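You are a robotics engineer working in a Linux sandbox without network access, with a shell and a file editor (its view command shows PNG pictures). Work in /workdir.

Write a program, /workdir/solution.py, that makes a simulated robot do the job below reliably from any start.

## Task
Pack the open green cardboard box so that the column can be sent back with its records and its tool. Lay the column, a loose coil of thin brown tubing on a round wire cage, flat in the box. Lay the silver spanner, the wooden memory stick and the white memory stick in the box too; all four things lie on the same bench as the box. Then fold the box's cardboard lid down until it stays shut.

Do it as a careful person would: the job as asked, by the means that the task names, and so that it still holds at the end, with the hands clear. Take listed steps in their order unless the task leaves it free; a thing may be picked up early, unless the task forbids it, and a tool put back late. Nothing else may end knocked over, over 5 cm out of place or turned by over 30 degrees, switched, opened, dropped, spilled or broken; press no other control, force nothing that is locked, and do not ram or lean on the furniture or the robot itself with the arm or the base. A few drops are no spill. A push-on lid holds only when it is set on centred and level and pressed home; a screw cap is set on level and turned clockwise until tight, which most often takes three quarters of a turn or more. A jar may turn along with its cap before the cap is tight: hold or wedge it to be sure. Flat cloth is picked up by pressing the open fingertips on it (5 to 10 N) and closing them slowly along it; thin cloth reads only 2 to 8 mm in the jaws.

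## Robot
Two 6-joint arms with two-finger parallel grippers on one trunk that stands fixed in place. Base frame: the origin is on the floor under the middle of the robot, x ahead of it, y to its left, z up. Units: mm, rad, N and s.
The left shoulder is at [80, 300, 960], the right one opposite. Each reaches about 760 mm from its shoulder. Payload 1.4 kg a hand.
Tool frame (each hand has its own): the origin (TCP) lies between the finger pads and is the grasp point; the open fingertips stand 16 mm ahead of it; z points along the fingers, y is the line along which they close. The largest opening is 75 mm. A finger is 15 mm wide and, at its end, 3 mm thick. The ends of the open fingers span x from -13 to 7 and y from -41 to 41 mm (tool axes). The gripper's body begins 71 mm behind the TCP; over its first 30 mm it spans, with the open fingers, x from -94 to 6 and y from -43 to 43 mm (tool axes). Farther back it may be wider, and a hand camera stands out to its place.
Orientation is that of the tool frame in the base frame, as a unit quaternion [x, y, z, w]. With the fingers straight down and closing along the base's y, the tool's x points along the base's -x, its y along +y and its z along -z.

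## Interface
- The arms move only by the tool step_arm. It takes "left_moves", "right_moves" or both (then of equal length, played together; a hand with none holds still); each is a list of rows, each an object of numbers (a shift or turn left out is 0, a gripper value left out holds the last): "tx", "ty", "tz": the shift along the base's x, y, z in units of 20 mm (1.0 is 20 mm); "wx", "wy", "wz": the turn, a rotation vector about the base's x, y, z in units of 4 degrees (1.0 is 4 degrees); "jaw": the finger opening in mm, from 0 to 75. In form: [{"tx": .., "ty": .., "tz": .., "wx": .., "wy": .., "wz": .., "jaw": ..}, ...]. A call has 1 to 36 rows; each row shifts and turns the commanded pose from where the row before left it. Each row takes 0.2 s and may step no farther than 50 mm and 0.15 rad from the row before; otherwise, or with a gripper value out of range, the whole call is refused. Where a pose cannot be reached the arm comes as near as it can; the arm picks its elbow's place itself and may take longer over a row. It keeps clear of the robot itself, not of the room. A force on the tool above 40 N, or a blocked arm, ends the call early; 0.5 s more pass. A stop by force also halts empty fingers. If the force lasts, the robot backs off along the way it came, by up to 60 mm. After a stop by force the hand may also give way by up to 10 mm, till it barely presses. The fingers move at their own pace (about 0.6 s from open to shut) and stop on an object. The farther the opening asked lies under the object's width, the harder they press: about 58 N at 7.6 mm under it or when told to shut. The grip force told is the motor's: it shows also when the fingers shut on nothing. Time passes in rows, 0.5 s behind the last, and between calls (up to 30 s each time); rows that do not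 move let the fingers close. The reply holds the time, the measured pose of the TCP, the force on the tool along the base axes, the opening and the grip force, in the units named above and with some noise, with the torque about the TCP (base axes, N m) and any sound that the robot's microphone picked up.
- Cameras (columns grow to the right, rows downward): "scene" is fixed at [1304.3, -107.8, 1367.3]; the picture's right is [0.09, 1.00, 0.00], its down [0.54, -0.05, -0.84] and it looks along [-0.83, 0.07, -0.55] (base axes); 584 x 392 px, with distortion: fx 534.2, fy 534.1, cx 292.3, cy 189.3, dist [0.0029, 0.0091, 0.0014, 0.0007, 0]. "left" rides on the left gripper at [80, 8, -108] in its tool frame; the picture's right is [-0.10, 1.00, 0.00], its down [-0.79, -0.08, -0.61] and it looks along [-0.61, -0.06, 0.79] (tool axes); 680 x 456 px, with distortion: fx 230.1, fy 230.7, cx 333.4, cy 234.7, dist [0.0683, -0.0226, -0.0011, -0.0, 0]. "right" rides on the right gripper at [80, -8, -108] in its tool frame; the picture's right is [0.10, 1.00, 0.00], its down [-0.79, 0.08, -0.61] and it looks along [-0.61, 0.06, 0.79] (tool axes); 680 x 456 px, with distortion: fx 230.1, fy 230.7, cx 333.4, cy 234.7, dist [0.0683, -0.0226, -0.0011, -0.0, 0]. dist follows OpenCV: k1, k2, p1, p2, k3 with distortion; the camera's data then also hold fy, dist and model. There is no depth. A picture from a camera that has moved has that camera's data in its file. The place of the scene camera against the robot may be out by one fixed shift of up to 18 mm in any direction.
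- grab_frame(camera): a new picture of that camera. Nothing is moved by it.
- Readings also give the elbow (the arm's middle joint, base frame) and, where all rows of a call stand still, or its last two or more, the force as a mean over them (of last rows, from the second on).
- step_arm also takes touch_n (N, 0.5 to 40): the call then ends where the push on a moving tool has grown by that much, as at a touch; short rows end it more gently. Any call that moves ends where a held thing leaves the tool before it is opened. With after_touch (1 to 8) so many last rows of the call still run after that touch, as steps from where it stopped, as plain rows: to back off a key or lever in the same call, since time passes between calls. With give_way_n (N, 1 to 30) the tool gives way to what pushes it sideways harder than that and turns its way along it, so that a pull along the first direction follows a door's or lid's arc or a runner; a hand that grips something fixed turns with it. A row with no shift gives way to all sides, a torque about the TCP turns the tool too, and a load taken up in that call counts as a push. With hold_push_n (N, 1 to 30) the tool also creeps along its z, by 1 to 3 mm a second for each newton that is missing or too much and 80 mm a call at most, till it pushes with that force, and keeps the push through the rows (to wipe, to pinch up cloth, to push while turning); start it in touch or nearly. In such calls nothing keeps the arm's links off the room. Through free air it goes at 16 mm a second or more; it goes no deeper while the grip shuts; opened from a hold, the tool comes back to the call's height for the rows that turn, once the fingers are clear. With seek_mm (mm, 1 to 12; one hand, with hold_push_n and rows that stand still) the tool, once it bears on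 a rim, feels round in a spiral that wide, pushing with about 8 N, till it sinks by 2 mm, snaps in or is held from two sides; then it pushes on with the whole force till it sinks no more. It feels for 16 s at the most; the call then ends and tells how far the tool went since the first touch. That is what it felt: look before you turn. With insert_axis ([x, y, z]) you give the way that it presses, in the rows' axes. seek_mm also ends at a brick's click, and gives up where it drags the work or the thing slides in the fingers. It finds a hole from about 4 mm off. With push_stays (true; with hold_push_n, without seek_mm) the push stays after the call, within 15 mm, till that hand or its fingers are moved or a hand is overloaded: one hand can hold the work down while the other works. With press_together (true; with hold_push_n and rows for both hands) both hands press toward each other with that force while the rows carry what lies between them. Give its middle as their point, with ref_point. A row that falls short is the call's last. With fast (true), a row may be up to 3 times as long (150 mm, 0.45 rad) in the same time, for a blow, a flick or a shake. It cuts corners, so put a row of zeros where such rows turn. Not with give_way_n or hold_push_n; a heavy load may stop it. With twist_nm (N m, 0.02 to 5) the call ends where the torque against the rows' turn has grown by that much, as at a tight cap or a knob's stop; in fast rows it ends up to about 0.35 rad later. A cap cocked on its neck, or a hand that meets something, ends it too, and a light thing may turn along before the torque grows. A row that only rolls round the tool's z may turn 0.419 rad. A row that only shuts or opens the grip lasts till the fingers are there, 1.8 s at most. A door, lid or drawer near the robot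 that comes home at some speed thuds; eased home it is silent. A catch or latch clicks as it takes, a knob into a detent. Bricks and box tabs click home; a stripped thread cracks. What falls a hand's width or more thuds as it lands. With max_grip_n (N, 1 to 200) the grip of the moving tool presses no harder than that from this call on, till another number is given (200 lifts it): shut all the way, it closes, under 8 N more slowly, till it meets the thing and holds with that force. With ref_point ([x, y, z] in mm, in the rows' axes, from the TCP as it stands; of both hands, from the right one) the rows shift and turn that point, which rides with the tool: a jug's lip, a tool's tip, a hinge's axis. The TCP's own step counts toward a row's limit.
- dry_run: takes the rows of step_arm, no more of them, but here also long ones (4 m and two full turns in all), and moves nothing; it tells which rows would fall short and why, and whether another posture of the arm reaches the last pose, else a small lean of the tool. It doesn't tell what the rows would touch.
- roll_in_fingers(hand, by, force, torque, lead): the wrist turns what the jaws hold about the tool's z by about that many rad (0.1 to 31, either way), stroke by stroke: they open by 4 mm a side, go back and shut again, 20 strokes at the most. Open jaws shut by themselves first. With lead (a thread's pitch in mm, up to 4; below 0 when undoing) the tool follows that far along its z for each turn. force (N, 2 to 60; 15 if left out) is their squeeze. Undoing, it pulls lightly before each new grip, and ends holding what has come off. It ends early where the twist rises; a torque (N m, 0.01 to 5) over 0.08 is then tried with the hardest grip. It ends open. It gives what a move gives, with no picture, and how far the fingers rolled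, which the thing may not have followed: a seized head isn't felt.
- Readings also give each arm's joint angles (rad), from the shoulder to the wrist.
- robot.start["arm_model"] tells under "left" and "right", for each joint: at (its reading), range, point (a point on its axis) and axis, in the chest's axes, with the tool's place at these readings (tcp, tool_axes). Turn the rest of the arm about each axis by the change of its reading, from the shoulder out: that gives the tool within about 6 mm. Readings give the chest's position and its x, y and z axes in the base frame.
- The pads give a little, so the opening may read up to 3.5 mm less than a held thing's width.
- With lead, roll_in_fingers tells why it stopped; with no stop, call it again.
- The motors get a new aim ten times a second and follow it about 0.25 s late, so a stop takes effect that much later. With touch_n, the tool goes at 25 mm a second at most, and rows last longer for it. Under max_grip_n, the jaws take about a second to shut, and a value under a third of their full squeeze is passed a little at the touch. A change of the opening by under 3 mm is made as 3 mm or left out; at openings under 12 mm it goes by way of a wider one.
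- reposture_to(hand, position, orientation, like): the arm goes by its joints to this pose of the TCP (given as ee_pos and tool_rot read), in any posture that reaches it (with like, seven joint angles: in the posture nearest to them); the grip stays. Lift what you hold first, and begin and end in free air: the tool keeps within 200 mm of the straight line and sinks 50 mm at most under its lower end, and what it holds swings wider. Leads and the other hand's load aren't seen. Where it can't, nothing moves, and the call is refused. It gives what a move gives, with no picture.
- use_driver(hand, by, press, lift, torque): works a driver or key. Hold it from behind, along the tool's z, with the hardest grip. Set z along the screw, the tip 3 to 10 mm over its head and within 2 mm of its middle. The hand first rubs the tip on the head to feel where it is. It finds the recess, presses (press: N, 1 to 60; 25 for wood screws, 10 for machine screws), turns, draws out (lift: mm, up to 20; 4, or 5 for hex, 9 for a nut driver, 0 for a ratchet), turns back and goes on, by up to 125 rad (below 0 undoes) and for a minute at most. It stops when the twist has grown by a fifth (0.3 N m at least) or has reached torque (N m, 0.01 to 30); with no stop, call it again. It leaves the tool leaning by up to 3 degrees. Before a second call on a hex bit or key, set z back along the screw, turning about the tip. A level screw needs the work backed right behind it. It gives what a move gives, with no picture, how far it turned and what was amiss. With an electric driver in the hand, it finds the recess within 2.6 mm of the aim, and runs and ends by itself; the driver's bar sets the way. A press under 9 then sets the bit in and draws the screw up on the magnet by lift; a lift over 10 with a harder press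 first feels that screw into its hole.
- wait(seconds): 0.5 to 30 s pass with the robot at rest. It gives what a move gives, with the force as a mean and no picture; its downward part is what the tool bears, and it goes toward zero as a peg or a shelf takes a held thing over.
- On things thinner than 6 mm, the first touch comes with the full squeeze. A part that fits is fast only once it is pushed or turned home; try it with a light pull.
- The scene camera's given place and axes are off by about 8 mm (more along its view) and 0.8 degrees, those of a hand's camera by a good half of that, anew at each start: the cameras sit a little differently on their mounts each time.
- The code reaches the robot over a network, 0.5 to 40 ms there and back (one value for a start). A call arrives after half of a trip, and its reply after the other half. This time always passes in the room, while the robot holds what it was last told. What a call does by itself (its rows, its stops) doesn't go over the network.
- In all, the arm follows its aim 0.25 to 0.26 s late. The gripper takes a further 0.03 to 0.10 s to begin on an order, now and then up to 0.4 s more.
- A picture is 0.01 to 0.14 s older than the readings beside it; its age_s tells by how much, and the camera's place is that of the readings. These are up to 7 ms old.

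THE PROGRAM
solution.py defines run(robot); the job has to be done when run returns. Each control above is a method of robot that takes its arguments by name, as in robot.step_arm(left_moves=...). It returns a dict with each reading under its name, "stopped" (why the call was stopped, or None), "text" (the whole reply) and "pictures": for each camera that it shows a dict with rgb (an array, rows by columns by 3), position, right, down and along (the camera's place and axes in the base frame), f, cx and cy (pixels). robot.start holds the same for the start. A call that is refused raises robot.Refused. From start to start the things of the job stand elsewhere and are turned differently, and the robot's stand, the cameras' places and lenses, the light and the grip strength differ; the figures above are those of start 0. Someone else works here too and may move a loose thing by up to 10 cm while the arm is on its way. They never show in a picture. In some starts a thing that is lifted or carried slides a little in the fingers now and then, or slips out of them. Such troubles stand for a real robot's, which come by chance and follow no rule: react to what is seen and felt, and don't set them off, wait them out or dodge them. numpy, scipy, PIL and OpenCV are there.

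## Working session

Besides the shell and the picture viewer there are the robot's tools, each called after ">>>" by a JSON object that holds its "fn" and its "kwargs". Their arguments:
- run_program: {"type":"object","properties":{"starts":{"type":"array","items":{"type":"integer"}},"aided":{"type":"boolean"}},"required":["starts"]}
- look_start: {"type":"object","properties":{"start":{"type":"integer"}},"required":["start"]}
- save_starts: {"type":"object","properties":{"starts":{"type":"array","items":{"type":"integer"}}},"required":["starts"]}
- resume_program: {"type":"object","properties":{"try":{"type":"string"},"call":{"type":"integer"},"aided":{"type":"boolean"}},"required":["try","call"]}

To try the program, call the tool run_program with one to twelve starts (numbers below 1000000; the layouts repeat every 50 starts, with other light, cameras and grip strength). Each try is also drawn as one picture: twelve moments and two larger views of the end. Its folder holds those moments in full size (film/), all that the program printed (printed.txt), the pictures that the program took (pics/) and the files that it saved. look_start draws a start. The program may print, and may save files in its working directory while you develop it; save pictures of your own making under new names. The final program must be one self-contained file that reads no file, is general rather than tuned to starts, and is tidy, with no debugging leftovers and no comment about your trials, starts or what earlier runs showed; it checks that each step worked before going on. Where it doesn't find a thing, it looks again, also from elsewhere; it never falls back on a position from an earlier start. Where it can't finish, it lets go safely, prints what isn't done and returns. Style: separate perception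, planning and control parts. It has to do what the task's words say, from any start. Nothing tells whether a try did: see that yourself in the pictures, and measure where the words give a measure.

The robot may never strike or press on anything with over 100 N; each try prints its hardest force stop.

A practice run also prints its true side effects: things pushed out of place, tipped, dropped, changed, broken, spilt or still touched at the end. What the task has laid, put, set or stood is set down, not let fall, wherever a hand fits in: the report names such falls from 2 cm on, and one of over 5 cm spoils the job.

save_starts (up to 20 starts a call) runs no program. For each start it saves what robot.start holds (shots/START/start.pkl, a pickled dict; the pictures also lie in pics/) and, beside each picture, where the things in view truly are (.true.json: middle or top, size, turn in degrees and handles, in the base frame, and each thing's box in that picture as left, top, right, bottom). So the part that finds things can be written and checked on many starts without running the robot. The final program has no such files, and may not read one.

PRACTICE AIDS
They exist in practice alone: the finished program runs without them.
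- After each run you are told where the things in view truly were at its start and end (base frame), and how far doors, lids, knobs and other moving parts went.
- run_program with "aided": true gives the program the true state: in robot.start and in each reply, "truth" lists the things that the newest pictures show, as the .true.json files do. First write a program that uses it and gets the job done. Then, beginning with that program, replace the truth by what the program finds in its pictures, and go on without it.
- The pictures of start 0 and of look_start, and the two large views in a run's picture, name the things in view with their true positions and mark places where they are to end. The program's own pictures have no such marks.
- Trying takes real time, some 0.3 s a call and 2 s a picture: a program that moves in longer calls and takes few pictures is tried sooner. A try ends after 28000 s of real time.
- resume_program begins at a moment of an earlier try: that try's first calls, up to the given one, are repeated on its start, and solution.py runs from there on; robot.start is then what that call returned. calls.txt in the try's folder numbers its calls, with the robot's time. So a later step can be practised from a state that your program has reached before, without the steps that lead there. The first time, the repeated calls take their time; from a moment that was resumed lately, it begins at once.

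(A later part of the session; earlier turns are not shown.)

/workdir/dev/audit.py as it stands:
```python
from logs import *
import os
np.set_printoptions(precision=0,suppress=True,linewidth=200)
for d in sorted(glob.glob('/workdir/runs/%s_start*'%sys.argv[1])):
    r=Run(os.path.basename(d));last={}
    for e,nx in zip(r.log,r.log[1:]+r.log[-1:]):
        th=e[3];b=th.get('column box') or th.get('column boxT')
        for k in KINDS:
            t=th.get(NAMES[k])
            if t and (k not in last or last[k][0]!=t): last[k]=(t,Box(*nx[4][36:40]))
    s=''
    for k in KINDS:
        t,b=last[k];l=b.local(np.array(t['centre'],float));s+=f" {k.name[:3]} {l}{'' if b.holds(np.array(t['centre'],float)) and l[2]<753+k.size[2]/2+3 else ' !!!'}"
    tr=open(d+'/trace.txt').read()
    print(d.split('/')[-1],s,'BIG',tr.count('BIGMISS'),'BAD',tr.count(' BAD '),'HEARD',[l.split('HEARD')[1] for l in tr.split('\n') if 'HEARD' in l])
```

>>> {"fn": "run_program", "kwargs": {"starts": [181,182,183,184,185,186,187,188,189,157,158,201], "aided": true}}

```text
start 181: the program ran to its end; ended at 394 s after 260 calls; force stops 0; side effects: none; picture: runs/040_start181/film.png
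truly, at the start (base frame, mm): capillary column middle [545.0, 353.0, 767.0], turned -151.0 degrees; column box top [607.0, -2.0, 753.0], turned 110.0 degrees; wooden memory stick middle [489.0, -366.0, 755.0], turned -28.0 degrees; white memory stick middle [436.0, -455.0, 754.0], turned -123.0 degrees; 10 mm spanner middle [467.0, -233.0, 753.0], turned -172.0 degrees; column box lid middle [524.0, -32.0, 955.0], turned to 79.9 degrees (shut 0.0, open 100.0); column box middle [607.0, -2.0, 799.0], turned 110.0 degrees; headspace cap middle [805.0, -260.0, 821.0], turned -90.0 degrees; headspace cap middle [805.0, -364.0, 821.0], turned -90.0 degrees; headspace cap middle [813.0, -312.0, 821.0], turned -90.0 degrees; headspace vial middle [805.0, -260.0, 787.0], turned -90.0 degrees; headspace vial middle [805.0, -364.0, 787.0], turned -90.0 degrees; headspace vial middle [813.0, -312.0, 787.0], turned -90.0 degrees; vial cap middle [804.0, -200.0, 782.0], turned -90.0 degrees; vial cap middle [804.0, -143.0, 782.0], turned -90.0 degrees
truly, at the end (base frame, mm): capillary column middle [585.0, 41.0, 771.0], turned 157.0 degrees; wooden memory stick middle [588.0, -112.0, 759.0], turned 26.0 degrees; white memory stick middle [686.0, -37.0, 758.0], turned 77.0 degrees; 10 mm spanner middle [660.0, -79.0, 757.0], turned -11.0 degrees; column box lid middle [606.0, -2.0, 849.0], turned to -0.0 degrees (shut 0.0, open 100.0)
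truly, parts that move: column box lid turns from 0 (shut) to 100 (open) degrees: 79.9 at the start, -0 to 98.4 on the way, -0 at the end; right key slides from 0 (shut) to 3 (open) mm: -0 at the start, -0 to -0 on the way, -0 at the end; down key slides from 0 (shut) to 3 (open) mm: -0 at the start, -0 to -0 on the way, -0 at the end; pad zero key slides from 0 (shut) to 3 (open) mm: -0 at the start, -0 to -0 on the way, -0 at the end
The box is packed and shut.

start 182: the program ran to its end; ended at 390 s after 278 calls; force stops 0; side effects: none; picture: runs/040_start182/film.png
truly, at the start (base frame, mm): capillary column middle [479.0, 383.0, 767.0], turned -20.0 degrees; column box top [588.0, 25.0, 753.0], turned 20.0 degrees; wooden memory stick middle [392.0, -172.0, 755.0], turned 178.0 degrees; white memory stick middle [569.0, -394.0, 754.0], turned -156.0 degrees; 10 mm spanner middle [473.0, -273.0, 753.0], turned -144.0 degrees; column box lid middle [558.0, 108.0, 955.0], turned to 79.9 degrees (shut 0.0, open 100.0); column box middle [588.0, 25.0, 799.0], turned 20.0 degrees; headspace cap middle [805.0, -260.0, 821.0], turned -90.0 degrees; headspace cap middle [805.0, -364.0, 821.0], turned -90.0 degrees; headspace cap middle [813.0, -312.0, 821.0], turned -90.0 degrees; headspace vial middle [805.0, -260.0, 787.0], turned -90.0 degrees; headspace vial middle [805.0, -364.0, 787.0], turned -90.0 degrees; headspace vial middle [813.0, -312.0, 787.0], turned -90.0 degrees; vial cap middle [804.0, -200.0, 782.0], turned -90.0 degrees; vial cap middle [804.0, -143.0, 782.0], turned -90.0 degrees
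truly, at the end (base frame, mm): capillary column middle [613.0, 47.0, 771.0], turned 30.0 degrees; white memory stick middle [459.0, 38.0, 758.0], turned -60.0 degrees; column box lid middle [584.0, 27.0, 849.0], turned to -0.0 degrees (shut 0.0, open 100.0)
truly, parts that move: column box lid turns from 0 (shut) to 100 (open) degrees: 79.9 at the start, -0 to 79.9 on the way, -0 at the end; vortex switch turns from -10 (shut) to 10 (open) degrees: -10 at the start, -10 to -10 on the way, -10 at the end
Setback: the right arm was stopped in row 1 (right hand): the held thing left the tool; the commanded pose is now the measured one
The box is packed and shut.

start 183: the program ran to its end; ended at 388 s after 270 calls; force stops 0; side effects: none; picture: runs/040_start183/film.png
truly, at the start (base frame, mm): capillary column middle [594.0, 414.0, 767.0], turned -148.0 degrees; column box top [619.0, 76.0, 753.0], turned -124.0 degrees; wooden memory stick middle [595.0, -156.0, 755.0], turned 150.0 degrees; white memory stick middle [585.0, -320.0, 754.0], turned -100.0 degrees; 10 mm spanner middle [677.0, -301.0, 753.0], turned -119.0 degrees; column box lid middle [693.0, 27.0, 955.0], turned to 79.9 degrees (shut 0.0, open 100.0)
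truly, at the end (base frame, mm): capillary column middle [630.0, 106.0, 771.0], turned -156.0 degrees; wooden memory stick middle [611.0, 103.0, 759.0], turned 129.0 degrees; white memory stick middle [564.0, -24.0, 758.0], turned -33.0 degrees; 10 mm spanner middle [554.0, 27.0, 757.0], turned 151.0 degrees; column box lid middle [619.0, 73.0, 849.0], turned to -0.0 degrees (shut 0.0, open 100.0); microfibre cloth middle [563.0, -762.0, 753.0], its own corners [[464.0, -660.0, 753.0], [459.0, -854.0, 753.0], [655.0, -861.0, 753.0], [660.0, -666.0, 754.0]], 100% lying open
truly, parts that move: column box lid turns from 0 (shut) to 100 (open) degrees: 79.9 at the start, -0 to 79.9 on the way, -0 at the end; vortex switch turns from -10 (shut) to 10 (open) degrees: -10 at the start, -10 to -10 on the way, -10 at the end
The box is packed and shut.

start 184: the program ran to its end; ended at 336 s after 241 calls; force stops 0; side effects: none; picture: runs/040_start184/film.png
truly, at the start (base frame, mm): capillary column middle [562.0, 338.0, 767.0], turned -99.0 degrees; column box top [500.0, -29.0, 753.0], turned 30.0 degrees; wooden memory stick middle [397.0, -267.0, 755.0], turned -114.0 degrees; white memory stick middle [416.0, -359.0, 754.0], turned 131.0 degrees; 10 mm spanner middle [535.0, -301.0, 753.0], turned -140.0 degrees; column box lid middle [456.0, 48.0, 955.0], turned to 79.9 degrees (shut 0.0, open 100.0); column box middle [500.0, -29.0, 799.0], turned 30.0 degrees; headspace cap middle [755.0, -260.0, 821.0], turned -90.0 degrees; headspace cap middle [755.0, -364.0, 821.0], turned -90.0 degrees; headspace cap middle [763.0, -312.0, 821.0], turned -90.0 degrees; headspace vial middle [755.0, -260.0, 787.0], turned -90.0 degrees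; headspace vial middle [755.0, -364.0, 787.0], turned -90.0 degrees; headspace vial middle [763.0, -312.0, 787.0], turned -90.0 degrees; vial cap middle [754.0, -200.0, 782.0], turned -90.0 degrees; vial cap middle [754.0, -143.0, 782.0], turned -90.0 degrees; lab beaker middle [765.0, -450.0, 797.0], turned -90.0 degrees
truly, at the end (base frame, mm): capillary column middle [527.0, -6.0, 771.0], turned -30.0 degrees; white memory stick middle [400.0, -72.0, 758.0], turned 93.0 degrees; column box lid middle [501.0, -30.0, 849.0], turned to -0.0 degrees (shut 0.0, open 100.0); microfibre cloth middle [463.0, -812.0, 753.0], its own corners [[364.0, -710.0, 753.0], [359.0, -904.0, 753.0], [555.0, -911.0, 753.0], [560.0, -716.0, 754.0]], 100% lying open
truly, parts that move: column box lid turns from 0 (shut) to 100 (open) degrees: 79.9 at the start, -0 to 79.9 on the way, -0 at the end; vortex switch turns from -10 (shut) to 10 (open) degrees: -10 at the start, -10 to -10 on the way, -10 at the end
The box is packed and shut.

start 185: the program ran to its end; ended at 399 s after 298 calls; force stops 0; side effects: none; picture: runs/040_start185/film.png
truly, at the start (base frame, mm): capillary column middle [556.0, 350.0, 767.0], turned -123.0 degrees; column box top [568.0, -3.0, 753.0], turned 2.0 degrees; wooden memory stick middle [401.0, -183.0, 755.0], turned -10.0 degrees; white memory stick middle [400.0, -309.0, 754.0], turned -23.0 degrees; 10 mm spanner middle [534.0, -255.0, 753.0], turned -96.0 degrees; column box lid middle [565.0, 86.0, 955.0], turned to 79.9 degrees (shut 0.0, open 100.0); column box middle [568.0, -3.0, 799.0], turned 2.0 degrees; headspace cap middle [805.0, -260.0, 821.0], turned -90.0 degrees; headspace cap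 middle [805.0, -364.0, 821.0], turned -90.0 degrees; headspace cap middle [813.0, -312.0, 821.0], turned -90.0 degrees; headspace vial middle [805.0, -260.0, 787.0], turned -90.0 degrees; headspace vial middle [805.0, -364.0, 787.0], turned -90.0 degrees; headspace vial middle [813.0, -312.0, 787.0], turned -90.0 degrees; vial cap middle [804.0, -200.0, 782.0], turned -90.0 degrees
truly, at the end (base frame, mm): white memory stick middle [450.0, 54.0, 758.0], turned -86.0 degrees; column box lid middle [566.0, -4.0, 849.0], turned to -0.0 degrees (shut 0.0, open 100.0)
truly, parts that move: column box lid turns from 0 (shut) to 100 (open) degrees: 79.9 at the start, -0 to 92.3 on the way, -0 at the end; vortex switch turns from -10 (shut) to 10 (open) degrees: -10 at the start, -10 to -10 on the way, -10 at the end
Setback: the right arm was stopped in row 3 (right hand): the held thing left the tool; the commanded pose is now the measured one
Setback: the right arm was stopped in row 3 (right hand): the held thing left the tool; the commanded pose is now the measured one
The box is packed and shut.

start 186: the program ran to its end; ended at 499 s after 334 calls; force stops 0; side effects: none; picture: runs/040_start186/film.png
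truly, at the start (base frame, mm): capillary column middle [664.0, 383.0, 767.0], turned -16.0 degrees; column box top [616.0, 44.0, 753.0], turned 87.0 degrees; wooden memory stick middle [636.0, -196.0, 755.0], turned 146.0 degrees; white memory stick middle [549.0, -328.0, 754.0], turned 46.0 degrees; 10 mm spanner middle [677.0, -350.0, 753.0], turned 163.0 degrees; column box lid middle [527.0, 49.0, 955.0], turned to 79.9 degrees (shut 0.0, open 100.0); column box middle [616.0, 44.0, 799.0], turned 87.0 degrees
truly, at the end (base frame, mm): column box lid middle [618.0, 39.0, 849.0], turned to -0.0 degrees (shut 0.0, open 100.0)
truly, parts that move: column box lid turns from 0 (shut) to 100 (open) degrees: 79.9 at the start, -0 to 100 on the way, -0 at the end; vortex switch turns from -10 (shut) to 10 (open) degrees: -10 at the start, -10 to -10 on the way, -10 at the end; vortex cup slides from 0 (shut) to 3 (open) mm: -0 at the start, -0 to -0 on the way, -0 at the end
Setback: the right arm was stopped in row 4 (right hand): the held thing left the tool; the commanded pose is now the measured one
The box is packed and shut.

start 187: the program ran to its end; ended at 358 s after 234 calls; force stops 0; side effects: none; picture: runs/040_start187/film.png
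truly, at the start (base frame, mm): capillary column middle [462.0, 323.0, 767.0], turned 5.0 degrees; column box top [564.0, 62.0, 753.0], turned -169.0 degrees; wooden memory stick middle [480.0, -131.0, 755.0], turned 105.0 degrees; white memory stick middle [432.0, -379.0, 754.0], turned -97.0 degrees; 10 mm spanner middle [569.0, -246.0, 753.0], turned -115.0 degrees; column box lid middle [580.0, -25.0, 955.0], turned to 79.9 degrees (shut 0.0, open 100.0); column box middle [564.0, 62.0, 799.0], turned -169.0 degrees; headspace cap middle [805.0, -260.0, 821.0], turned -90.0 degrees; headspace cap middle [805.0, -364.0, 821.0], turned -90.0 degrees; headspace cap middle [813.0, -312.0, 821.0], turned -90.0 degrees; headspace vial middle [805.0, -260.0, 787.0], turned -90.0 degrees; headspace vial middle [805.0, -364.0, 787.0], turned -90.0 degrees; headspace vial middle [813.0, -312.0, 787.0], turned -90.0 degrees; vial cap middle [804.0, -200.0, 782.0], turned -90.0 degrees; vial cap middle [804.0, -143.0, 782.0], turned -90.0 degrees
truly, at the end (base frame, mm): capillary column middle [590.0, 76.0, 771.0], turned -39.0 degrees; column box lid middle [563.0, 64.0, 849.0], turned to -0.0 degrees (shut 0.0, open 100.0)
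truly, parts that move: column box lid turns from 0 (shut) to 100 (open) degrees: 79.9 at the start, -0 to 96.9 on the way, -0 at the end
The box is packed and shut.

start 188: the program ran to its end; ended at 362 s after 260 calls; force stops 0; side effects: none; picture: runs/040_start188/film.png
truly, at the start (base frame, mm): capillary column middle [588.0, 319.0, 767.0], turned 35.0 degrees; column box top [511.0, 22.0, 753.0], turned 24.0 degrees; wooden memory stick middle [427.0, -223.0, 755.0], turned -133.0 degrees; white memory stick middle [509.0, -355.0, 754.0], turned -106.0 degrees; 10 mm spanner middle [599.0, -258.0, 753.0], turned 159.0 degrees; column box lid middle [475.0, 103.0, 955.0], turned to 79.9 degrees (shut 0.0, open 100.0); column box middle [511.0, 22.0, 799.0], turned 24.0 degrees; headspace cap middle [805.0, -260.0, 821.0], turned -90.0 degrees; headspace cap middle [805.0, -364.0, 821.0], turned -90.0 degrees; headspace cap middle [813.0, -312.0, 821.0], turned -90.0 degrees; headspace vial middle [805.0, -260.0, 787.0], turned -90.0 degrees; headspace vial middle [805.0, -364.0, 787.0], turned -90.0 degrees; headspace vial middle [813.0, -312.0, 787.0], turned -90.0 degrees; vial cap middle [804.0, -200.0, 782.0], turned -90.0 degrees; vial cap middle [804.0, -143.0, 782.0], turned -90.0 degrees
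truly, at the end (base frame, mm): capillary column middle [540.0, 44.0, 771.0], turned 5.0 degrees; white memory stick middle [480.0, -61.0, 758.0], turned 23.0 degrees; column box lid middle [510.0, 22.0, 849.0], turned to -0.0 degrees (shut 0.0, open 100.0)
truly, parts that move: column box lid turns from 0 (shut) to 100 (open) degrees: 79.9 at the start, -0 to 79.9 on the way, -0 at the end; vortex switch turns from -10 (shut) to 10 (open) degrees: -10 at the start, -10 to -10 on the way, -10 at the end
The box is packed and shut.

start 189: the program ran to its end; ended at 401 s after 278 calls; force stops 0; side effects: none; picture: runs/040_start189/film.png
truly, at the start (base frame, mm): capillary column middle [453.0, 250.0, 767.0], turned 58.0 degrees; column box top [504.0, -53.0, 753.0], turned 13.0 degrees; wooden memory stick middle [405.0, -287.0, 755.0], turned -60.0 degrees; white memory stick middle [559.0, -348.0, 754.0], turned 89.0 degrees; 10 mm spanner middle [493.0, -405.0, 753.0], turned -6.0 degrees; column box lid middle [483.0, 33.0, 955.0], turned to 79.9 degrees (shut 0.0, open 100.0); column box middle [504.0, -53.0, 799.0], turned 13.0 degrees
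truly, at the end (base frame, mm): capillary column middle [540.0, -48.0, 771.0], turned 152.0 degrees; column box lid middle [505.0, -54.0, 849.0], turned to -0.0 degrees (shut 0.0, open 100.0)
truly, parts that move: column box lid turns from 0 (shut) to 100 (open) degrees: 79.9 at the start, -0 to 79.9 on the way, -0 at the end; vortex switch turns from -10 (shut) to 10 (open) degrees: -10 at the start, -10 to -10 on the way, -10 at the end
Setback: the fingers have not got a good hold of the column
The box is packed and shut.

start 157: the program ran to its end; ended at 463 s after 323 calls; force stops 0; side effects: none; picture: runs/040_start157/film.png
truly, at the start (base frame, mm): capillary column middle [704.0, 359.0, 767.0], turned 147.0 degrees; wooden memory stick middle [647.0, -239.0, 755.0], turned 7.0 degrees; white memory stick middle [575.0, -393.0, 754.0], turned -113.0 degrees; 10 mm spanner middle [695.0, -399.0, 753.0], turned 105.0 degrees; column box lid middle [461.0, 0.0, 955.0], turned to 79.9 degrees (shut 0.0, open 100.0); column box middle [550.0, -2.0, 799.0], turned 89.0 degrees
truly, at the end (base frame, mm): column box lid middle [549.0, -4.0, 849.0], turned to -0.0 degrees (shut 0.0, open 100.0)
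truly, parts that move: column box lid turns from 0 (shut) to 100 (open) degrees: 79.9 at the start, -0 to 91.6 on the way, -0 at the end; vortex cup slides from 0 (shut) to 3 (open) mm: -0 at the start, -0 to -0 on the way, -0 at the end; vortex switch turns from -10 (shut) to 10 (open) degrees: -10 at the start, -10 to -10 on the way, -10 at the end
The box is packed and shut.

start 158: the program ran to its end; ended at 383 s after 258 calls; force stops 0; side effects: none; picture: runs/040_start158/film.png
truly, at the start (base frame, mm): capillary column middle [504.0, 388.0, 767.0], turned -84.0 degrees; column box top [634.0, 111.0, 753.0], turned -2.0 degrees; wooden memory stick middle [508.0, -145.0, 755.0], turned -104.0 degrees; white memory stick middle [467.0, -251.0, 754.0], turned 2.0 degrees; 10 mm spanner middle [678.0, -236.0, 753.0], turned -146.0 degrees; column box lid middle [637.0, 200.0, 955.0], turned to 79.9 degrees (shut 0.0, open 100.0)
truly, at the end (base frame, mm): capillary column middle [684.0, 112.0, 771.0], turned -90.0 degrees; column box top [633.0, 111.0, 753.0], turned -2.0 degrees; wooden memory stick middle [690.0, 112.0, 759.0], turned -107.0 degrees; column box lid middle [633.0, 111.0, 849.0], turned to -0.0 degrees (shut 0.0, open 100.0); microfibre cloth middle [563.0, -762.0, 753.0], its own corners [[464.0, -660.0, 753.0], [459.0, -854.0, 753.0], [655.0, -861.0, 753.0], [660.0, -666.0, 754.0]], 100% lying open
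truly, parts that move: column box lid turns from 0 (shut) to 100 (open) degrees: 79.9 at the start, -0 to 96.1 on the way, -0 at the end
Setback: the fingers have missed the spanner
The box is packed and shut.

start 201: the program ran to its end; ended at 485 s after 324 calls; force stops 0; side effects: none; picture: runs/040_start201/film.png
truly, at the start (base frame, mm): capillary column middle [610.0, 363.0, 767.0], turned -173.0 degrees; column box top [659.0, 25.0, 753.0], turned 85.0 degrees; wooden memory stick middle [445.0, -121.0, 755.0], turned 5.0 degrees; white memory stick middle [474.0, -374.0, 754.0], turned -26.0 degrees; 10 mm spanner middle [656.0, -248.0, 753.0], turned 105.0 degrees; column box lid middle [571.0, 32.0, 955.0], turned to 79.9 degrees (shut 0.0, open 100.0); column box middle [659.0, 25.0, 799.0], turned 85.0 degrees
truly, at the end (base frame, mm): capillary column middle [665.0, 67.0, 771.0], turned -72.0 degrees; column box top [662.0, 19.0, 753.0], turned 85.0 degrees; wooden memory stick middle [659.0, 41.0, 759.0], turned 164.0 degrees; 10 mm spanner middle [675.0, -61.0, 757.0], turned -5.0 degrees; column box lid middle [662.0, 19.0, 849.0], turned to -0.0 degrees (shut 0.0, open 100.0); microfibre cloth middle [563.0, -762.0, 753.0], its own corners [[464.0, -660.0, 753.0], [459.0, -854.0, 753.0], [655.0, -861.0, 753.0], [660.0, -666.0, 754.0]], 100% lying open
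truly, parts that move: column box lid turns from 0 (shut) to 100 (open) degrees: 79.9 at the start, -0 to 100 on the way, -0 at the end; vortex switch turns from -10 (shut) to 10 (open) degrees: -10 at the start, -10 to -10 on the way, -10 at the end
The box is packed and shut.
```

```bash
cd /workdir/dev; OMP_NUM_THREADS=1 python audit.py 040 2>&1 | tail -60
```

```text
040_start157  col [ 52.   7. 771.] spa [-66. -30. 757.] woo [ 73.  -1. 759.] whi [-102.   32.  758.] BIG 3 BAD 6 HEARD [' thud']
040_start158  col [ 48.   2. 771.] spa [-81. -24. 757.] woo [ 54.   2. 759.] whi [-34. -66. 758.] BIG 2 BAD 5 HEARD [' thud']
040_start181  col [ 48.   6. 771.] spa [-90. -25. 757.] woo [-97.  54. 759.] whi [-59. -63. 758.] BIG 0 BAD 5 HEARD [' thud']
040_start182  col [ 35.  11. 771.] spa [-73. -29. 757.] woo [ 21.  14. 759.] whi [-113.   55.  758.] BIG 3 BAD 5 HEARD [' thud']
040_start183  col [-34.  -9. 771.] spa [ 74. -28. 757.] woo [-21. -23. 759.] whi [111.   8. 758.] BIG 5 BAD 3 HEARD [' thud']
040_start184  col [ 34.   8. 771.] spa [-79. -25. 757.] woo [ 16.  11. 759.] whi [-109.   11.  758.] BIG 1 BAD 1 HEARD [' thud']
040_start185  col [ 35.  -8. 771.] spa [-83. -23. 757.] woo [ 41. -13. 759.] whi [-114.   58.  758.] BIG 1 BAD 13 HEARD [' thud']
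040_start186  col [ 41.   8. 771.] spa [-65. -18. 757.] woo [ 33.  11. 759.] whi [-106.    3.  758.] BIG 5 BAD 9 HEARD [' thud']
040_start187  col [-28.  -7. 771.] spa [ 88.  -6. 757.] woo [-28. -15. 759.] whi [118.  41. 758.] BIG 3 BAD 3 HEARD [' thud']
040_start188  col [ 37.   8. 771.] spa [-91. -27. 757.] woo [ 24.  18. 759.] whi [-59. -65. 758.] BIG 0 BAD 5 HEARD [' thud']
040_start189  col [ 34.  -2. 771.] spa [-88. -21. 757.] woo [ 57. -20. 759.] whi [ 16.  34. 758.] BIG 0 BAD 7 HEARD [' thud']
040_start201  col [ 48.   4. 771.] spa [-79. -19. 757.] woo [ 21.   8. 759.] whi [-36. -70. 758.] BIG 3 BAD 8 HEARD [' thud']
```

```bash
cd /workdir/dev; cat y11.py; OMP_NUM_THREADS=1 python y11.py 2>&1 | tail -30; wc -l ../src/*.py
```

```text
from logs import *
import re,os
np.set_printoptions(precision=1,suppress=True,linewidth=200)
rows=[]
for f in sorted(glob.glob('/workdir/runs/0[123]*_start*/trace.txt')):
    name=f.split('/')[-2]
    if name<'019': continue
    L=open(f).read().split('\n')
    for i,l in enumerate(L):
        m=re.search(r'\] pick (\w+) (spanner|wooden|white|column)',l)
        if not m: continue
        seg=[]
        for x in L[i+1:]:
            if '] pack ' in x or 'shut_lid' in x: break
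            seg.append(x)
        pt=[x for x in seg if 'plan_transfer' in x]; g=[k for k,x in enumerate(seg) if '   grip ' in x]
        if not g: continue
        jaw0=float(seg[g[0]].split('jaw')[1])
        if jaw0<1.2: continue
        lost=[k for k,x in enumerate(seg) if 'left the tool' in x or 'slipped' in x]
        later=[float(re.search(r'jaw ([\d.]+)',x).group(1)) for x in seg[g[0]+1:lost[0] if lost else None] if ('travel' in x or 'touch_down' in x) and m.group(1) in x]
        gr=np.array([float(v) for v in re.search(r'grasp \[([^\]]*)\] ([-\d.]+)',pt[-1]).group(1).split()]+[float(re.search(r'grasp \[[^\]]*\] ([-\d.]+)',pt[-1]).group(1))])
        tl=lambda x: int(re.search(r'\[ *(\d+) c',x).group(1))
        rows.append((m.group(2),name,bool(lost),gr,jaw0,later[:3],(tl(seg[lost[0]])-tl(seg[g[0]])) if lost else None))
for k in ('column','spanner','wooden','white'):
    R=[r for r in rows if r[0]==k];print(k,len(R),'lost',sum(r[2] for r in R))
for r in rows:
    if r[2]: print(*r)
S=[r for r in rows if r[0]=='spanner' and not r[2]]
G=np.array([r[3] for r in S]);print('kept pct',np.percentile(np.abs(G[:,1:]),[10,50,90],axis=0).T)
print('jaw0',np.percentile([r[4] for r in S],[0,5,50,95,100]),'creep',np.percentile([r[5][-1]-r[4] for r in S if r[5]],[0,5,50,95,100]))
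column 94 lost 0
spanner 98 lost 4
wooden 94 lost 0
white 94 lost 0
spanner 024_start107 True [-15.2  45.6   0.7   1. ] 11.9 [] 3
spanner 035_start139 True [-7.   9.2  0.1 -0.5] 10.1 [] 5
spanner 038_start303 True [14.3 15.9 -0.1 -0.5] 10.0 [] 2
spanner 039_start179 True [-15.9  11.7   0.2  -0.6] 10.1 [] 4
kept pct [[ 5.1 11.8 26.1]
 [ 0.   0.2  0.8]
 [ 0.2  0.5  0.6]]
jaw0 [ 9.7  9.8 10.1 10.8 13.5] creep [-0.3 -0.2  0.   0.   0. ]
    17 ../src/a_head.py
   285 ../src/b_geom.py
   294 ../src/c_view.py
   132 ../src/d1_track.py
   263 ../src/d2_things.py
    88 ../src/d4_eyes.py
    86 ../src/e_clear.py
   108 ../src/f_path.py
   198 ../src/g_grasp.py
    94 ../src/h_lid.py
   133 ../src/i_stage.py
    31 ../src/j_look.py
   177 ../src/k_control.py
   423 ../src/m_job.py
  2329 total
```

```bash
cd /workdir/runs; for s in 182 185 186 189; do echo "=== $s"; grep -n -E "pick |left the tool|slipped|   grip |Setback|setback|not a good|recover|plan_transfer" 040_start$s/trace.txt | cut -c1-230; cat 040_start$s/printed.txt | head -20; done
```

```text
=== 182
36:[   84 c31 p17]    grip right p [454.3 -40.3 837.3] miss [ 0.8 -0.  -0.7] F [9.5, 3.3, 2.2] jaw 2.7
39:[   94 c43 p18] pick left column (0.5, 1)
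40:[   94 c43 p18]    plan_transfer 1+6 grasp [52.1 32.4  0.1] -0.92 lay [46.3  7.8] [-39.1  -0.5  -1.3]
45:[  106 c48 p20]    plan_transfer 1+6 grasp [-83.   28.8  -0.3] -0.41 lay [34.9  7.3] [94.   1.7 -0.1]
51:[  120 c58 p22]    grip left p [403.3 371.2 768.5] miss [-1.4 -1.8 -0.4] F [-1.3, 0.1, -0.9] jaw 19.4
73:[  154 c88 p30] pick right spanner None
74:[  154 c88 p30]    plan_transfer 2+4 grasp [37.8 16.3  0.2] 0.46 lay [-74.4 -19.6] [-108.4   -1.5    5.9]
79:[  170 c93 p32]    plan_transfer 2+4 grasp [35.2 16.  -0. ] 0.42 lay [-71.6 -20.9] [-104.7   -1.9    7.7]
86:[  183 c106 p34]    grip right p [ 460.4 -283.8  767.1] miss [1.1 2.  5.9] F [0.5, -0.8, 5.5] jaw 10.3
90:[  187 c110 p35] SETBACK the right arm was stopped in row 1 (right hand): the held thing left the tool; the commanded pose is now the measured one
91:[  187 c110 p35] recover
93:[  188 c111 p35]    grip right p [ 459.3 -284.2  809. ] miss [0. 0. 0.] F [0.7, 0.3, -0.6] jaw 0.0
103:[  195 c119 p38] pick right spanner None
104:[  195 c119 p38]    plan_transfer 2+4 grasp [26.1 17.7  0. ] 0.46 lay [-72.4 -21. ] [-102.7   -2.5    6.3]
108:[  203 c122 p40]    plan_transfer 2+4 grasp [24.2 15.  -0. ] 0.45 lay [-72.2 -20.6] [-104.7   -1.3    7.3]
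115:[  214 c131 p42]    grip right p [ 456.6 -297.6  767.1] miss [2.8 1.2 5.9] F [-5.6, 0.1, 4.2] jaw 9.9
140:[  245 c161 p52] pick right wooden memory stick None
141:[  245 c161 p52]    plan_transfer 7+4 grasp [88.2 36.9  6. ] -0.12 lay [24.7 14.5] [-166.7    5.9   -4.5]
145:[  252 c164 p54]    plan_transfer 7+3 grasp [92.1 36.2  5.8] 0.00 lay [23.3 10.1] [-166.7    4.9   -4.8]
152:[  265 c177 p56]    grip right p [ 400.  -178.4  767.6] miss [6.9 1.4 9.3] F [3.6, -2.5, 5.8] jaw 19.9
169:[  288 c199 p64] pick right white memory stick None
170:[  288 c199 p64]    plan_transfer 2+9 grasp [-61.7  16.4   2.4] 0.44 lay [-113.9   -2.8] [-15.3  13.5  17.6]
174:[  298 c202 p66]    plan_transfer 2+12 grasp [-57.3  21.7   1.6] -0.10 lay [-106.2   55.8] [-13.   14.2  27.1]
182:[  309 c212 p68]    grip right p [ 568.3 -402.9  768.9] miss [-9.  -3.5 12. ] F [1.7, 0.4, 6.7] jaw 18.2
202:[  343 c239 p76]    grip right p [412.6  17.5 835.4] miss [-0.9 -1.4 -2.5] F [2.8, 1.5, 0.9] jaw 2.9
Setback: the right arm was stopped in row 1 (right hand): the held thing left the tool; the commanded pose is now the measured one
The box is packed and shut.
=== 185
35:[   78 c41 p18] pick left column (0.5, 1)
36:[   78 c41 p18]    plan_transfer 1+11 grasp [-54.2  30.3  -0.4] -0.86 lay [31.8  4.2] [-23.6  -3.2   2.4]
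41:[   91 c46 p20]    plan_transfer 1+11 grasp [-54.2  30.3  -0.4] -0.83 lay [31.5  4. ] [-23.6  -3.2   2.4]
47:[  101 c55 p22]    grip left p [495.7 311.9 767.5] miss [-1.4 -1.4 -1.5] F [-0.5, 0.2, 0.7] jaw 20.7
70:[  137 c85 p30] pick right spanner None
71:[  137 c85 p30]    plan_transfer 1+3 grasp [82.9 14.2  0.4] 0.38 lay [-84.6 -20.4] [-89.5  -1.6  -1.2]
76:[  154 c90 p32]    plan_transfer 1+3 grasp [82.2 10.5  0.1] 0.39 lay [-84.6 -21. ] [-88.5  -0.5  -0.6]
86:[  164 c99 p38]    plan_transfer 1+2 grasp [80.6 10.5 -0.2] 0.43 lay [-84.8 -20.7] [-87.1  -0.5  -0.6]
93:[  177 c108 p40]    grip right p [ 545.3 -352.9  765.7] miss [-3.8 -0.5  5. ] F [3.4, 0.3, 4.2] jaw 9.9
94:[  180 c110 p40] SETBACK the right arm was stopped in row 3 (right hand): the held thing left the tool; the commanded pose is now the measured one
95:[  180 c110 p40] recover
97:[  180 c111 p40]    grip right p [ 551.  -354.   808.1] miss [-0.   0.1  0.1] F [-0.3, 0.0, -0.4] jaw 0.0
110:[  194 c122 p45] pick right spanner None
111:[  194 c122 p45]    plan_transfer 1+3 grasp [82.9 11.2 -0.2] 0.39 lay [-84.2 -20.1] [-88.1  -0.6   0.3]
115:[  198 c125 p47]    plan_transfer 1+2 grasp [90.   9.7  0.1] 0.43 lay [-84.4 -20.6] [-88.2   0.2  -0.2]
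122:[  203 c131 p51]    plan_transfer 1+2 grasp [81.   9.8 -0.5] 0.41 lay [-84.4 -20.5] [-87.7  -0.1   0.1]
129:[  213 c140 p53]    grip right p [ 544.9 -362.9  765.2] miss [-3.5  1.3  4.6] F [0.4, -0.8, 3.9] jaw 10.5
130:[  215 c141 p53] SETBACK the right arm was stopped in row 3 (right hand): the held thing left the tool; the commanded pose is now the measured one
131:[  215 c141 p53] recover
133:[  216 c142 p53]    grip right p [ 548.6 -364.6  786.6] miss [-0.   0.   0.1] F [0.4, 0.2, -0.2] jaw 0.0
147:[  229 c153 p58] pick right spanner None
148:[  229 c153 p58]    plan_transfer 1+2 grasp [79.8  9.  -0.2] 0.46 lay [-84.5 -20.2] [-88.5   0.5  -0.5]
152:[  234 c156 p60]    plan_transfer 1+2 grasp [85.8 10.  -0.1] 0.44 lay [-84.5 -20.2] [-88.8  -0.2  -0.7]
159:[  240 c162 p64]    plan_transfer 1+2 grasp [78.3  9.9 -0.5] 0.44 lay [-84.5 -20.5] [-88.9  -0.2  -0.5]
166:[  254 c175 p66]    grip right p [ 549.3 -367.1  765.5] miss [ 0.8 -1.4  4.6] F [-0.5, -0.6, 1.9] jaw 10.5
187:[  278 c200 p74] pick right wooden memory stick None
188:[  278 c200 p74]    plan_transfer 3+2 grasp [82.2 31.1  0.2] -0.07 lay [ 20.1 -11.3] [-155.8    1.4   -0.7]
192:[  286 c203 p76]    plan_transfer 3+2 grasp [77.1 32.3 -0.9] 0.18 lay [ 34.8 -13.1] [20.6 -1.9 -0.4]
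199:[  296 c212 p78]    grip right p [ 393.9 -189.5  766.5] miss [-2.9  1.9  5.8] F [-0.7, -0.8, 6.2] jaw 20.1
219:[  323 c237 p88] pick right white memory stick None
220:[  323 c237 p88]    plan_transfer 4+10 grasp [57.7  4.7  3.8] 0.29 lay [-112.7   63.8] [ 2.1 -3.4 14.7]
224:[  329 c240 p90]    plan_transfer 4+8 grasp [65.9 14.4  4.7] -0.08 lay [-111.8   63.3] [ 0.6  9.3 16.6]
231:[  340 c249 p92]    grip right p [ 400.7 -315.3  766.8] miss [ 5.4 -1.2  4.5] F [-0.2, -1.0, 5.1] jaw 18.0
Setback: the right arm was stopped in row 3 (right hand): the held thing left the tool; the commanded pose is now the measured one
Setback: the right arm was stopped in row 3 (right hand): the held thing left the tool; the commanded pose is now the measured one
The box is packed and shut.
=== 186
47:[  109 c50 p22]    grip right p [495.3 -84.8 897.8] miss [-0.3  0.5  0.4] F [0.8, -1.2, 1.3] jaw 1.7
50:[  114 c56 p23] pick left column (0.5, 1)
51:[  114 c56 p23]    plan_transfer 0+8 grasp [63.2 24.3  0.1] 0.13 lay [44.1  9.9] [-28.8  -3.7   6.9]
56:[  127 c61 p25]    plan_transfer 0+8 grasp [62.  26.8 -0.1] 0.27 lay [44.7  9.1] [-28.6  -2.6   7.1]
63:[  137 c69 p27]    grip left p [601.  422.1 768.4] miss [ 0.4  1.3 -0.6] F [-3.4, -1.8, 0.8] jaw 19.4
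93:[  202 c102 p37]    grip left p [539.3 199.9 836.6] miss [ 0.8 -0.2 -1.5] F [-3.4, 1.0, 0.4] jaw 2.7
96:[  207 c108 p38] pick right spanner None
97:[  207 c108 p38]    plan_transfer 5+20 grasp [-18.7  34.4   0.3] 0.50 lay [-63.8 -53.1] [-122.8   -5.5   -0.1]
102:[  220 c113 p40]    plan_transfer 5+20 grasp [-12.5  34.7   0.5] 0.48 lay [-63.7 -54. ] [-122.    -5.6   -0.6]
109:[  228 c119 p44]    plan_transfer 10+28 grasp [-7.5 43.  -0.6] 0.56 lay [-58.4 -73. ] [-105.1   -6.5    9.2]
116:[  240 c129 p46]    grip right p [ 699.9 -390.3  767.3] miss [ 6.9 -1.7 11. ] F [-1.1, -0.2, 2.5] jaw 9.9
120:[  245 c133 p47] SETBACK the right arm was stopped in row 4 (right hand): the held thing left the tool; the commanded pose is now the measured one
121:[  245 c133 p47] recover
123:[  245 c134 p47]    grip right p [ 680.2 -306.1  834. ] miss [0. 0. 0.] F [-1.4, 0.4, -0.5] jaw 0.0
140:[  280 c144 p52]    grip right p [ 572.2 -110.   833. ] miss [-2.   0.3 -4.7] F [-4.4, -2.1, -0.2] jaw 2.7
143:[  294 c159 p53] pick right spanner None
144:[  294 c159 p53]    plan_transfer 7+8 grasp [-6.6 34.5  0.9] 0.69 lay [-73.5 -17.4] [-60.   -4.4   3.7]
150:[  301 c163 p55]    plan_transfer 6+8 grasp [-6.6 34.6 -0. ] 0.70 lay [-65.3 -16.8] [-60.   -4.2   5.1]
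157:[  316 c176 p57]    grip right p [ 664.9 -360.6  767.8] miss [ 2.5 -1.   7.1] F [3.6, 0.2, 0.7] jaw 11.2
178:[  340 c201 p65] pick right wooden memory stick None
179:[  340 c201 p65]    plan_transfer 4+2 grasp [53.9 37.4 -1.5] -0.02 lay [36.1 14.5] [-125.     0.3   -0.4]
183:[  348 c204 p67]    plan_transfer 4+2 grasp [50.2 35.9 -0.8] 0.00 lay [33.5 12.2] [-125.2    0.5    1.2]
190:[  363 c218 p69]    grip right p [ 640.9 -197.   768. ] miss [ 5.7  1.8 11. ] F [4.2, 0.3, 0.5] jaw 20.1
208:[  387 c245 p77] pick right white memory stick None
209:[  387 c245 p77]    plan_transfer 0+1 grasp [-42.    8.8   0. ] -0.06 lay [-107.2    4.9] [-150.1   -0.1    0.2]
213:[  396 c248 p79]    plan_transfer 0+0 grasp [-45.5   8.3   0.3] 0.01 lay [-106.8    1.8] [-154.     0.     0.1]
220:[  407 c257 p81]    grip right p [ 549.2 -331.6  766.8] miss [-2.7 -1.5  6.1] F [-0.4, 0.7, 4.3] jaw 18.4
239:[  441 c286 p89]    grip right p [ 345.7   83.4 1012.8] miss [ 1.3 -0.1 -1.4] F [-0.3, 0.0, 0.4] jaw 1.7
Setback: the right arm was stopped in row 4 (right hand): the held thing left the tool; the commanded pose is now the measured one
The box is packed and shut.
=== 189
28:[   35 c23 p15] pick right column (0.5, 1)
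29:[   35 c23 p15]    plan_transfer 2+3 grasp [16.2 44.1  0.4] -0.29 lay [50.9  4.8] [104.9  -0.8   0.5]
33:[   63 c27 p17]    plan_transfer 3+3 grasp [12.7 46.5  1.1] -0.57 lay [50.6  0.4] [107.4  -0.9   0.4]
40:[   71 c33 p21]    plan_transfer 17+2 grasp [60.7 49.8 -1.3] 0.33 lay [49.8 -7. ] [-150.9   -1.9   -1.4]
46:[   87 c46 p23]    grip right p [465.9 241.8 770.8] miss [-0.1  1.2  1.8] F [-5.3, -7.9, 2.5] jaw 36.9
49:[   88 c47 p23] recover
67:[  139 c65 p28]    grip right p [ 426.7 -181.   835.1] miss [-1.  -0.1 -2.8] F [-3.4, -1.9, 0.5] jaw 2.9
70:[  147 c73 p29] pick left column (0.5, 1)
71:[  147 c73 p29]    plan_transfer 3+4 grasp [-29.6  46.5   0.1] 0.12 lay [44.9 -3.1] [-149.8    2.1   -1.3]
76:[  158 c78 p31]    plan_transfer 3+3 grasp [-29.6  46.5  -0.1] 0.10 lay [44.3 -3.1] [-149.6    1.8   -0.6]
82:[  169 c86 p33]    grip left p [563.2 276.1 769.7] miss [ 1.7 -0.3  0.7] F [-2.4, -0.5, 1.7] jaw 21.3
105:[  208 c118 p41] pick right spanner None
106:[  208 c118 p41]    plan_transfer 2+3 grasp [-7.8 10.   0.7] -0.49 lay [-91.7 -23.2] [44.7  0.1 10.7]
111:[  225 c123 p43]    plan_transfer 1+3 grasp [-5.7 10.7 -0.2] -0.45 lay [-87.5 -24.5] [43.1 -0.1  8.6]
118:[  234 c132 p45]    grip right p [ 480.6 -404.1  765.4] miss [1.1 1.1 4.5] F [-2.7, -0.1, 3.3] jaw 10.1
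139:[  260 c158 p53] pick right wooden memory stick None
140:[  260 c158 p53]    plan_transfer 0+2 grasp [29.5 14.8  0.8] -0.00 lay [ 43.4 -19.3] [170.6  -0.   -4.9]
144:[  269 c161 p55]    plan_transfer 1+2 grasp [31.1 18.6  0.1] 0.18 lay [ 54.5 -21.3] [-9.1  0.1  2.8]
151:[  279 c170 p57]    grip right p [ 400.7 -292.7  765.6] miss [-0.   0.6  4.4] F [-1.3, -1.0, 7.0] jaw 20.1
168:[  299 c192 p65] pick right white memory stick None
169:[  299 c192 p65]    plan_transfer 1+5 grasp [ 5.1 18.3  0.1] 0.17 lay [32.7 23.2] [178.3   2.3 -15.2]
176:[  312 c198 p69]    plan_transfer 0+5 grasp [-0.3 11.6 -0.2] -0.01 lay [32.9 22.9] [-51.    1.9  18.3]
183:[  325 c207 p71]    grip right p [ 575.3 -346.2  765.8] miss [1.1 1.7 4.9] F [-7.7, 0.1, 2.3] jaw 18.2
202:[  359 c241 p79]    grip right p [ 415.1 -123.1  835.6] miss [-1.3  0.2 -2.4] F [1.3, -0.4, 0.0] jaw 2.9
Setback: the fingers have not got a good hold of the column
The box is packed and shut.
```

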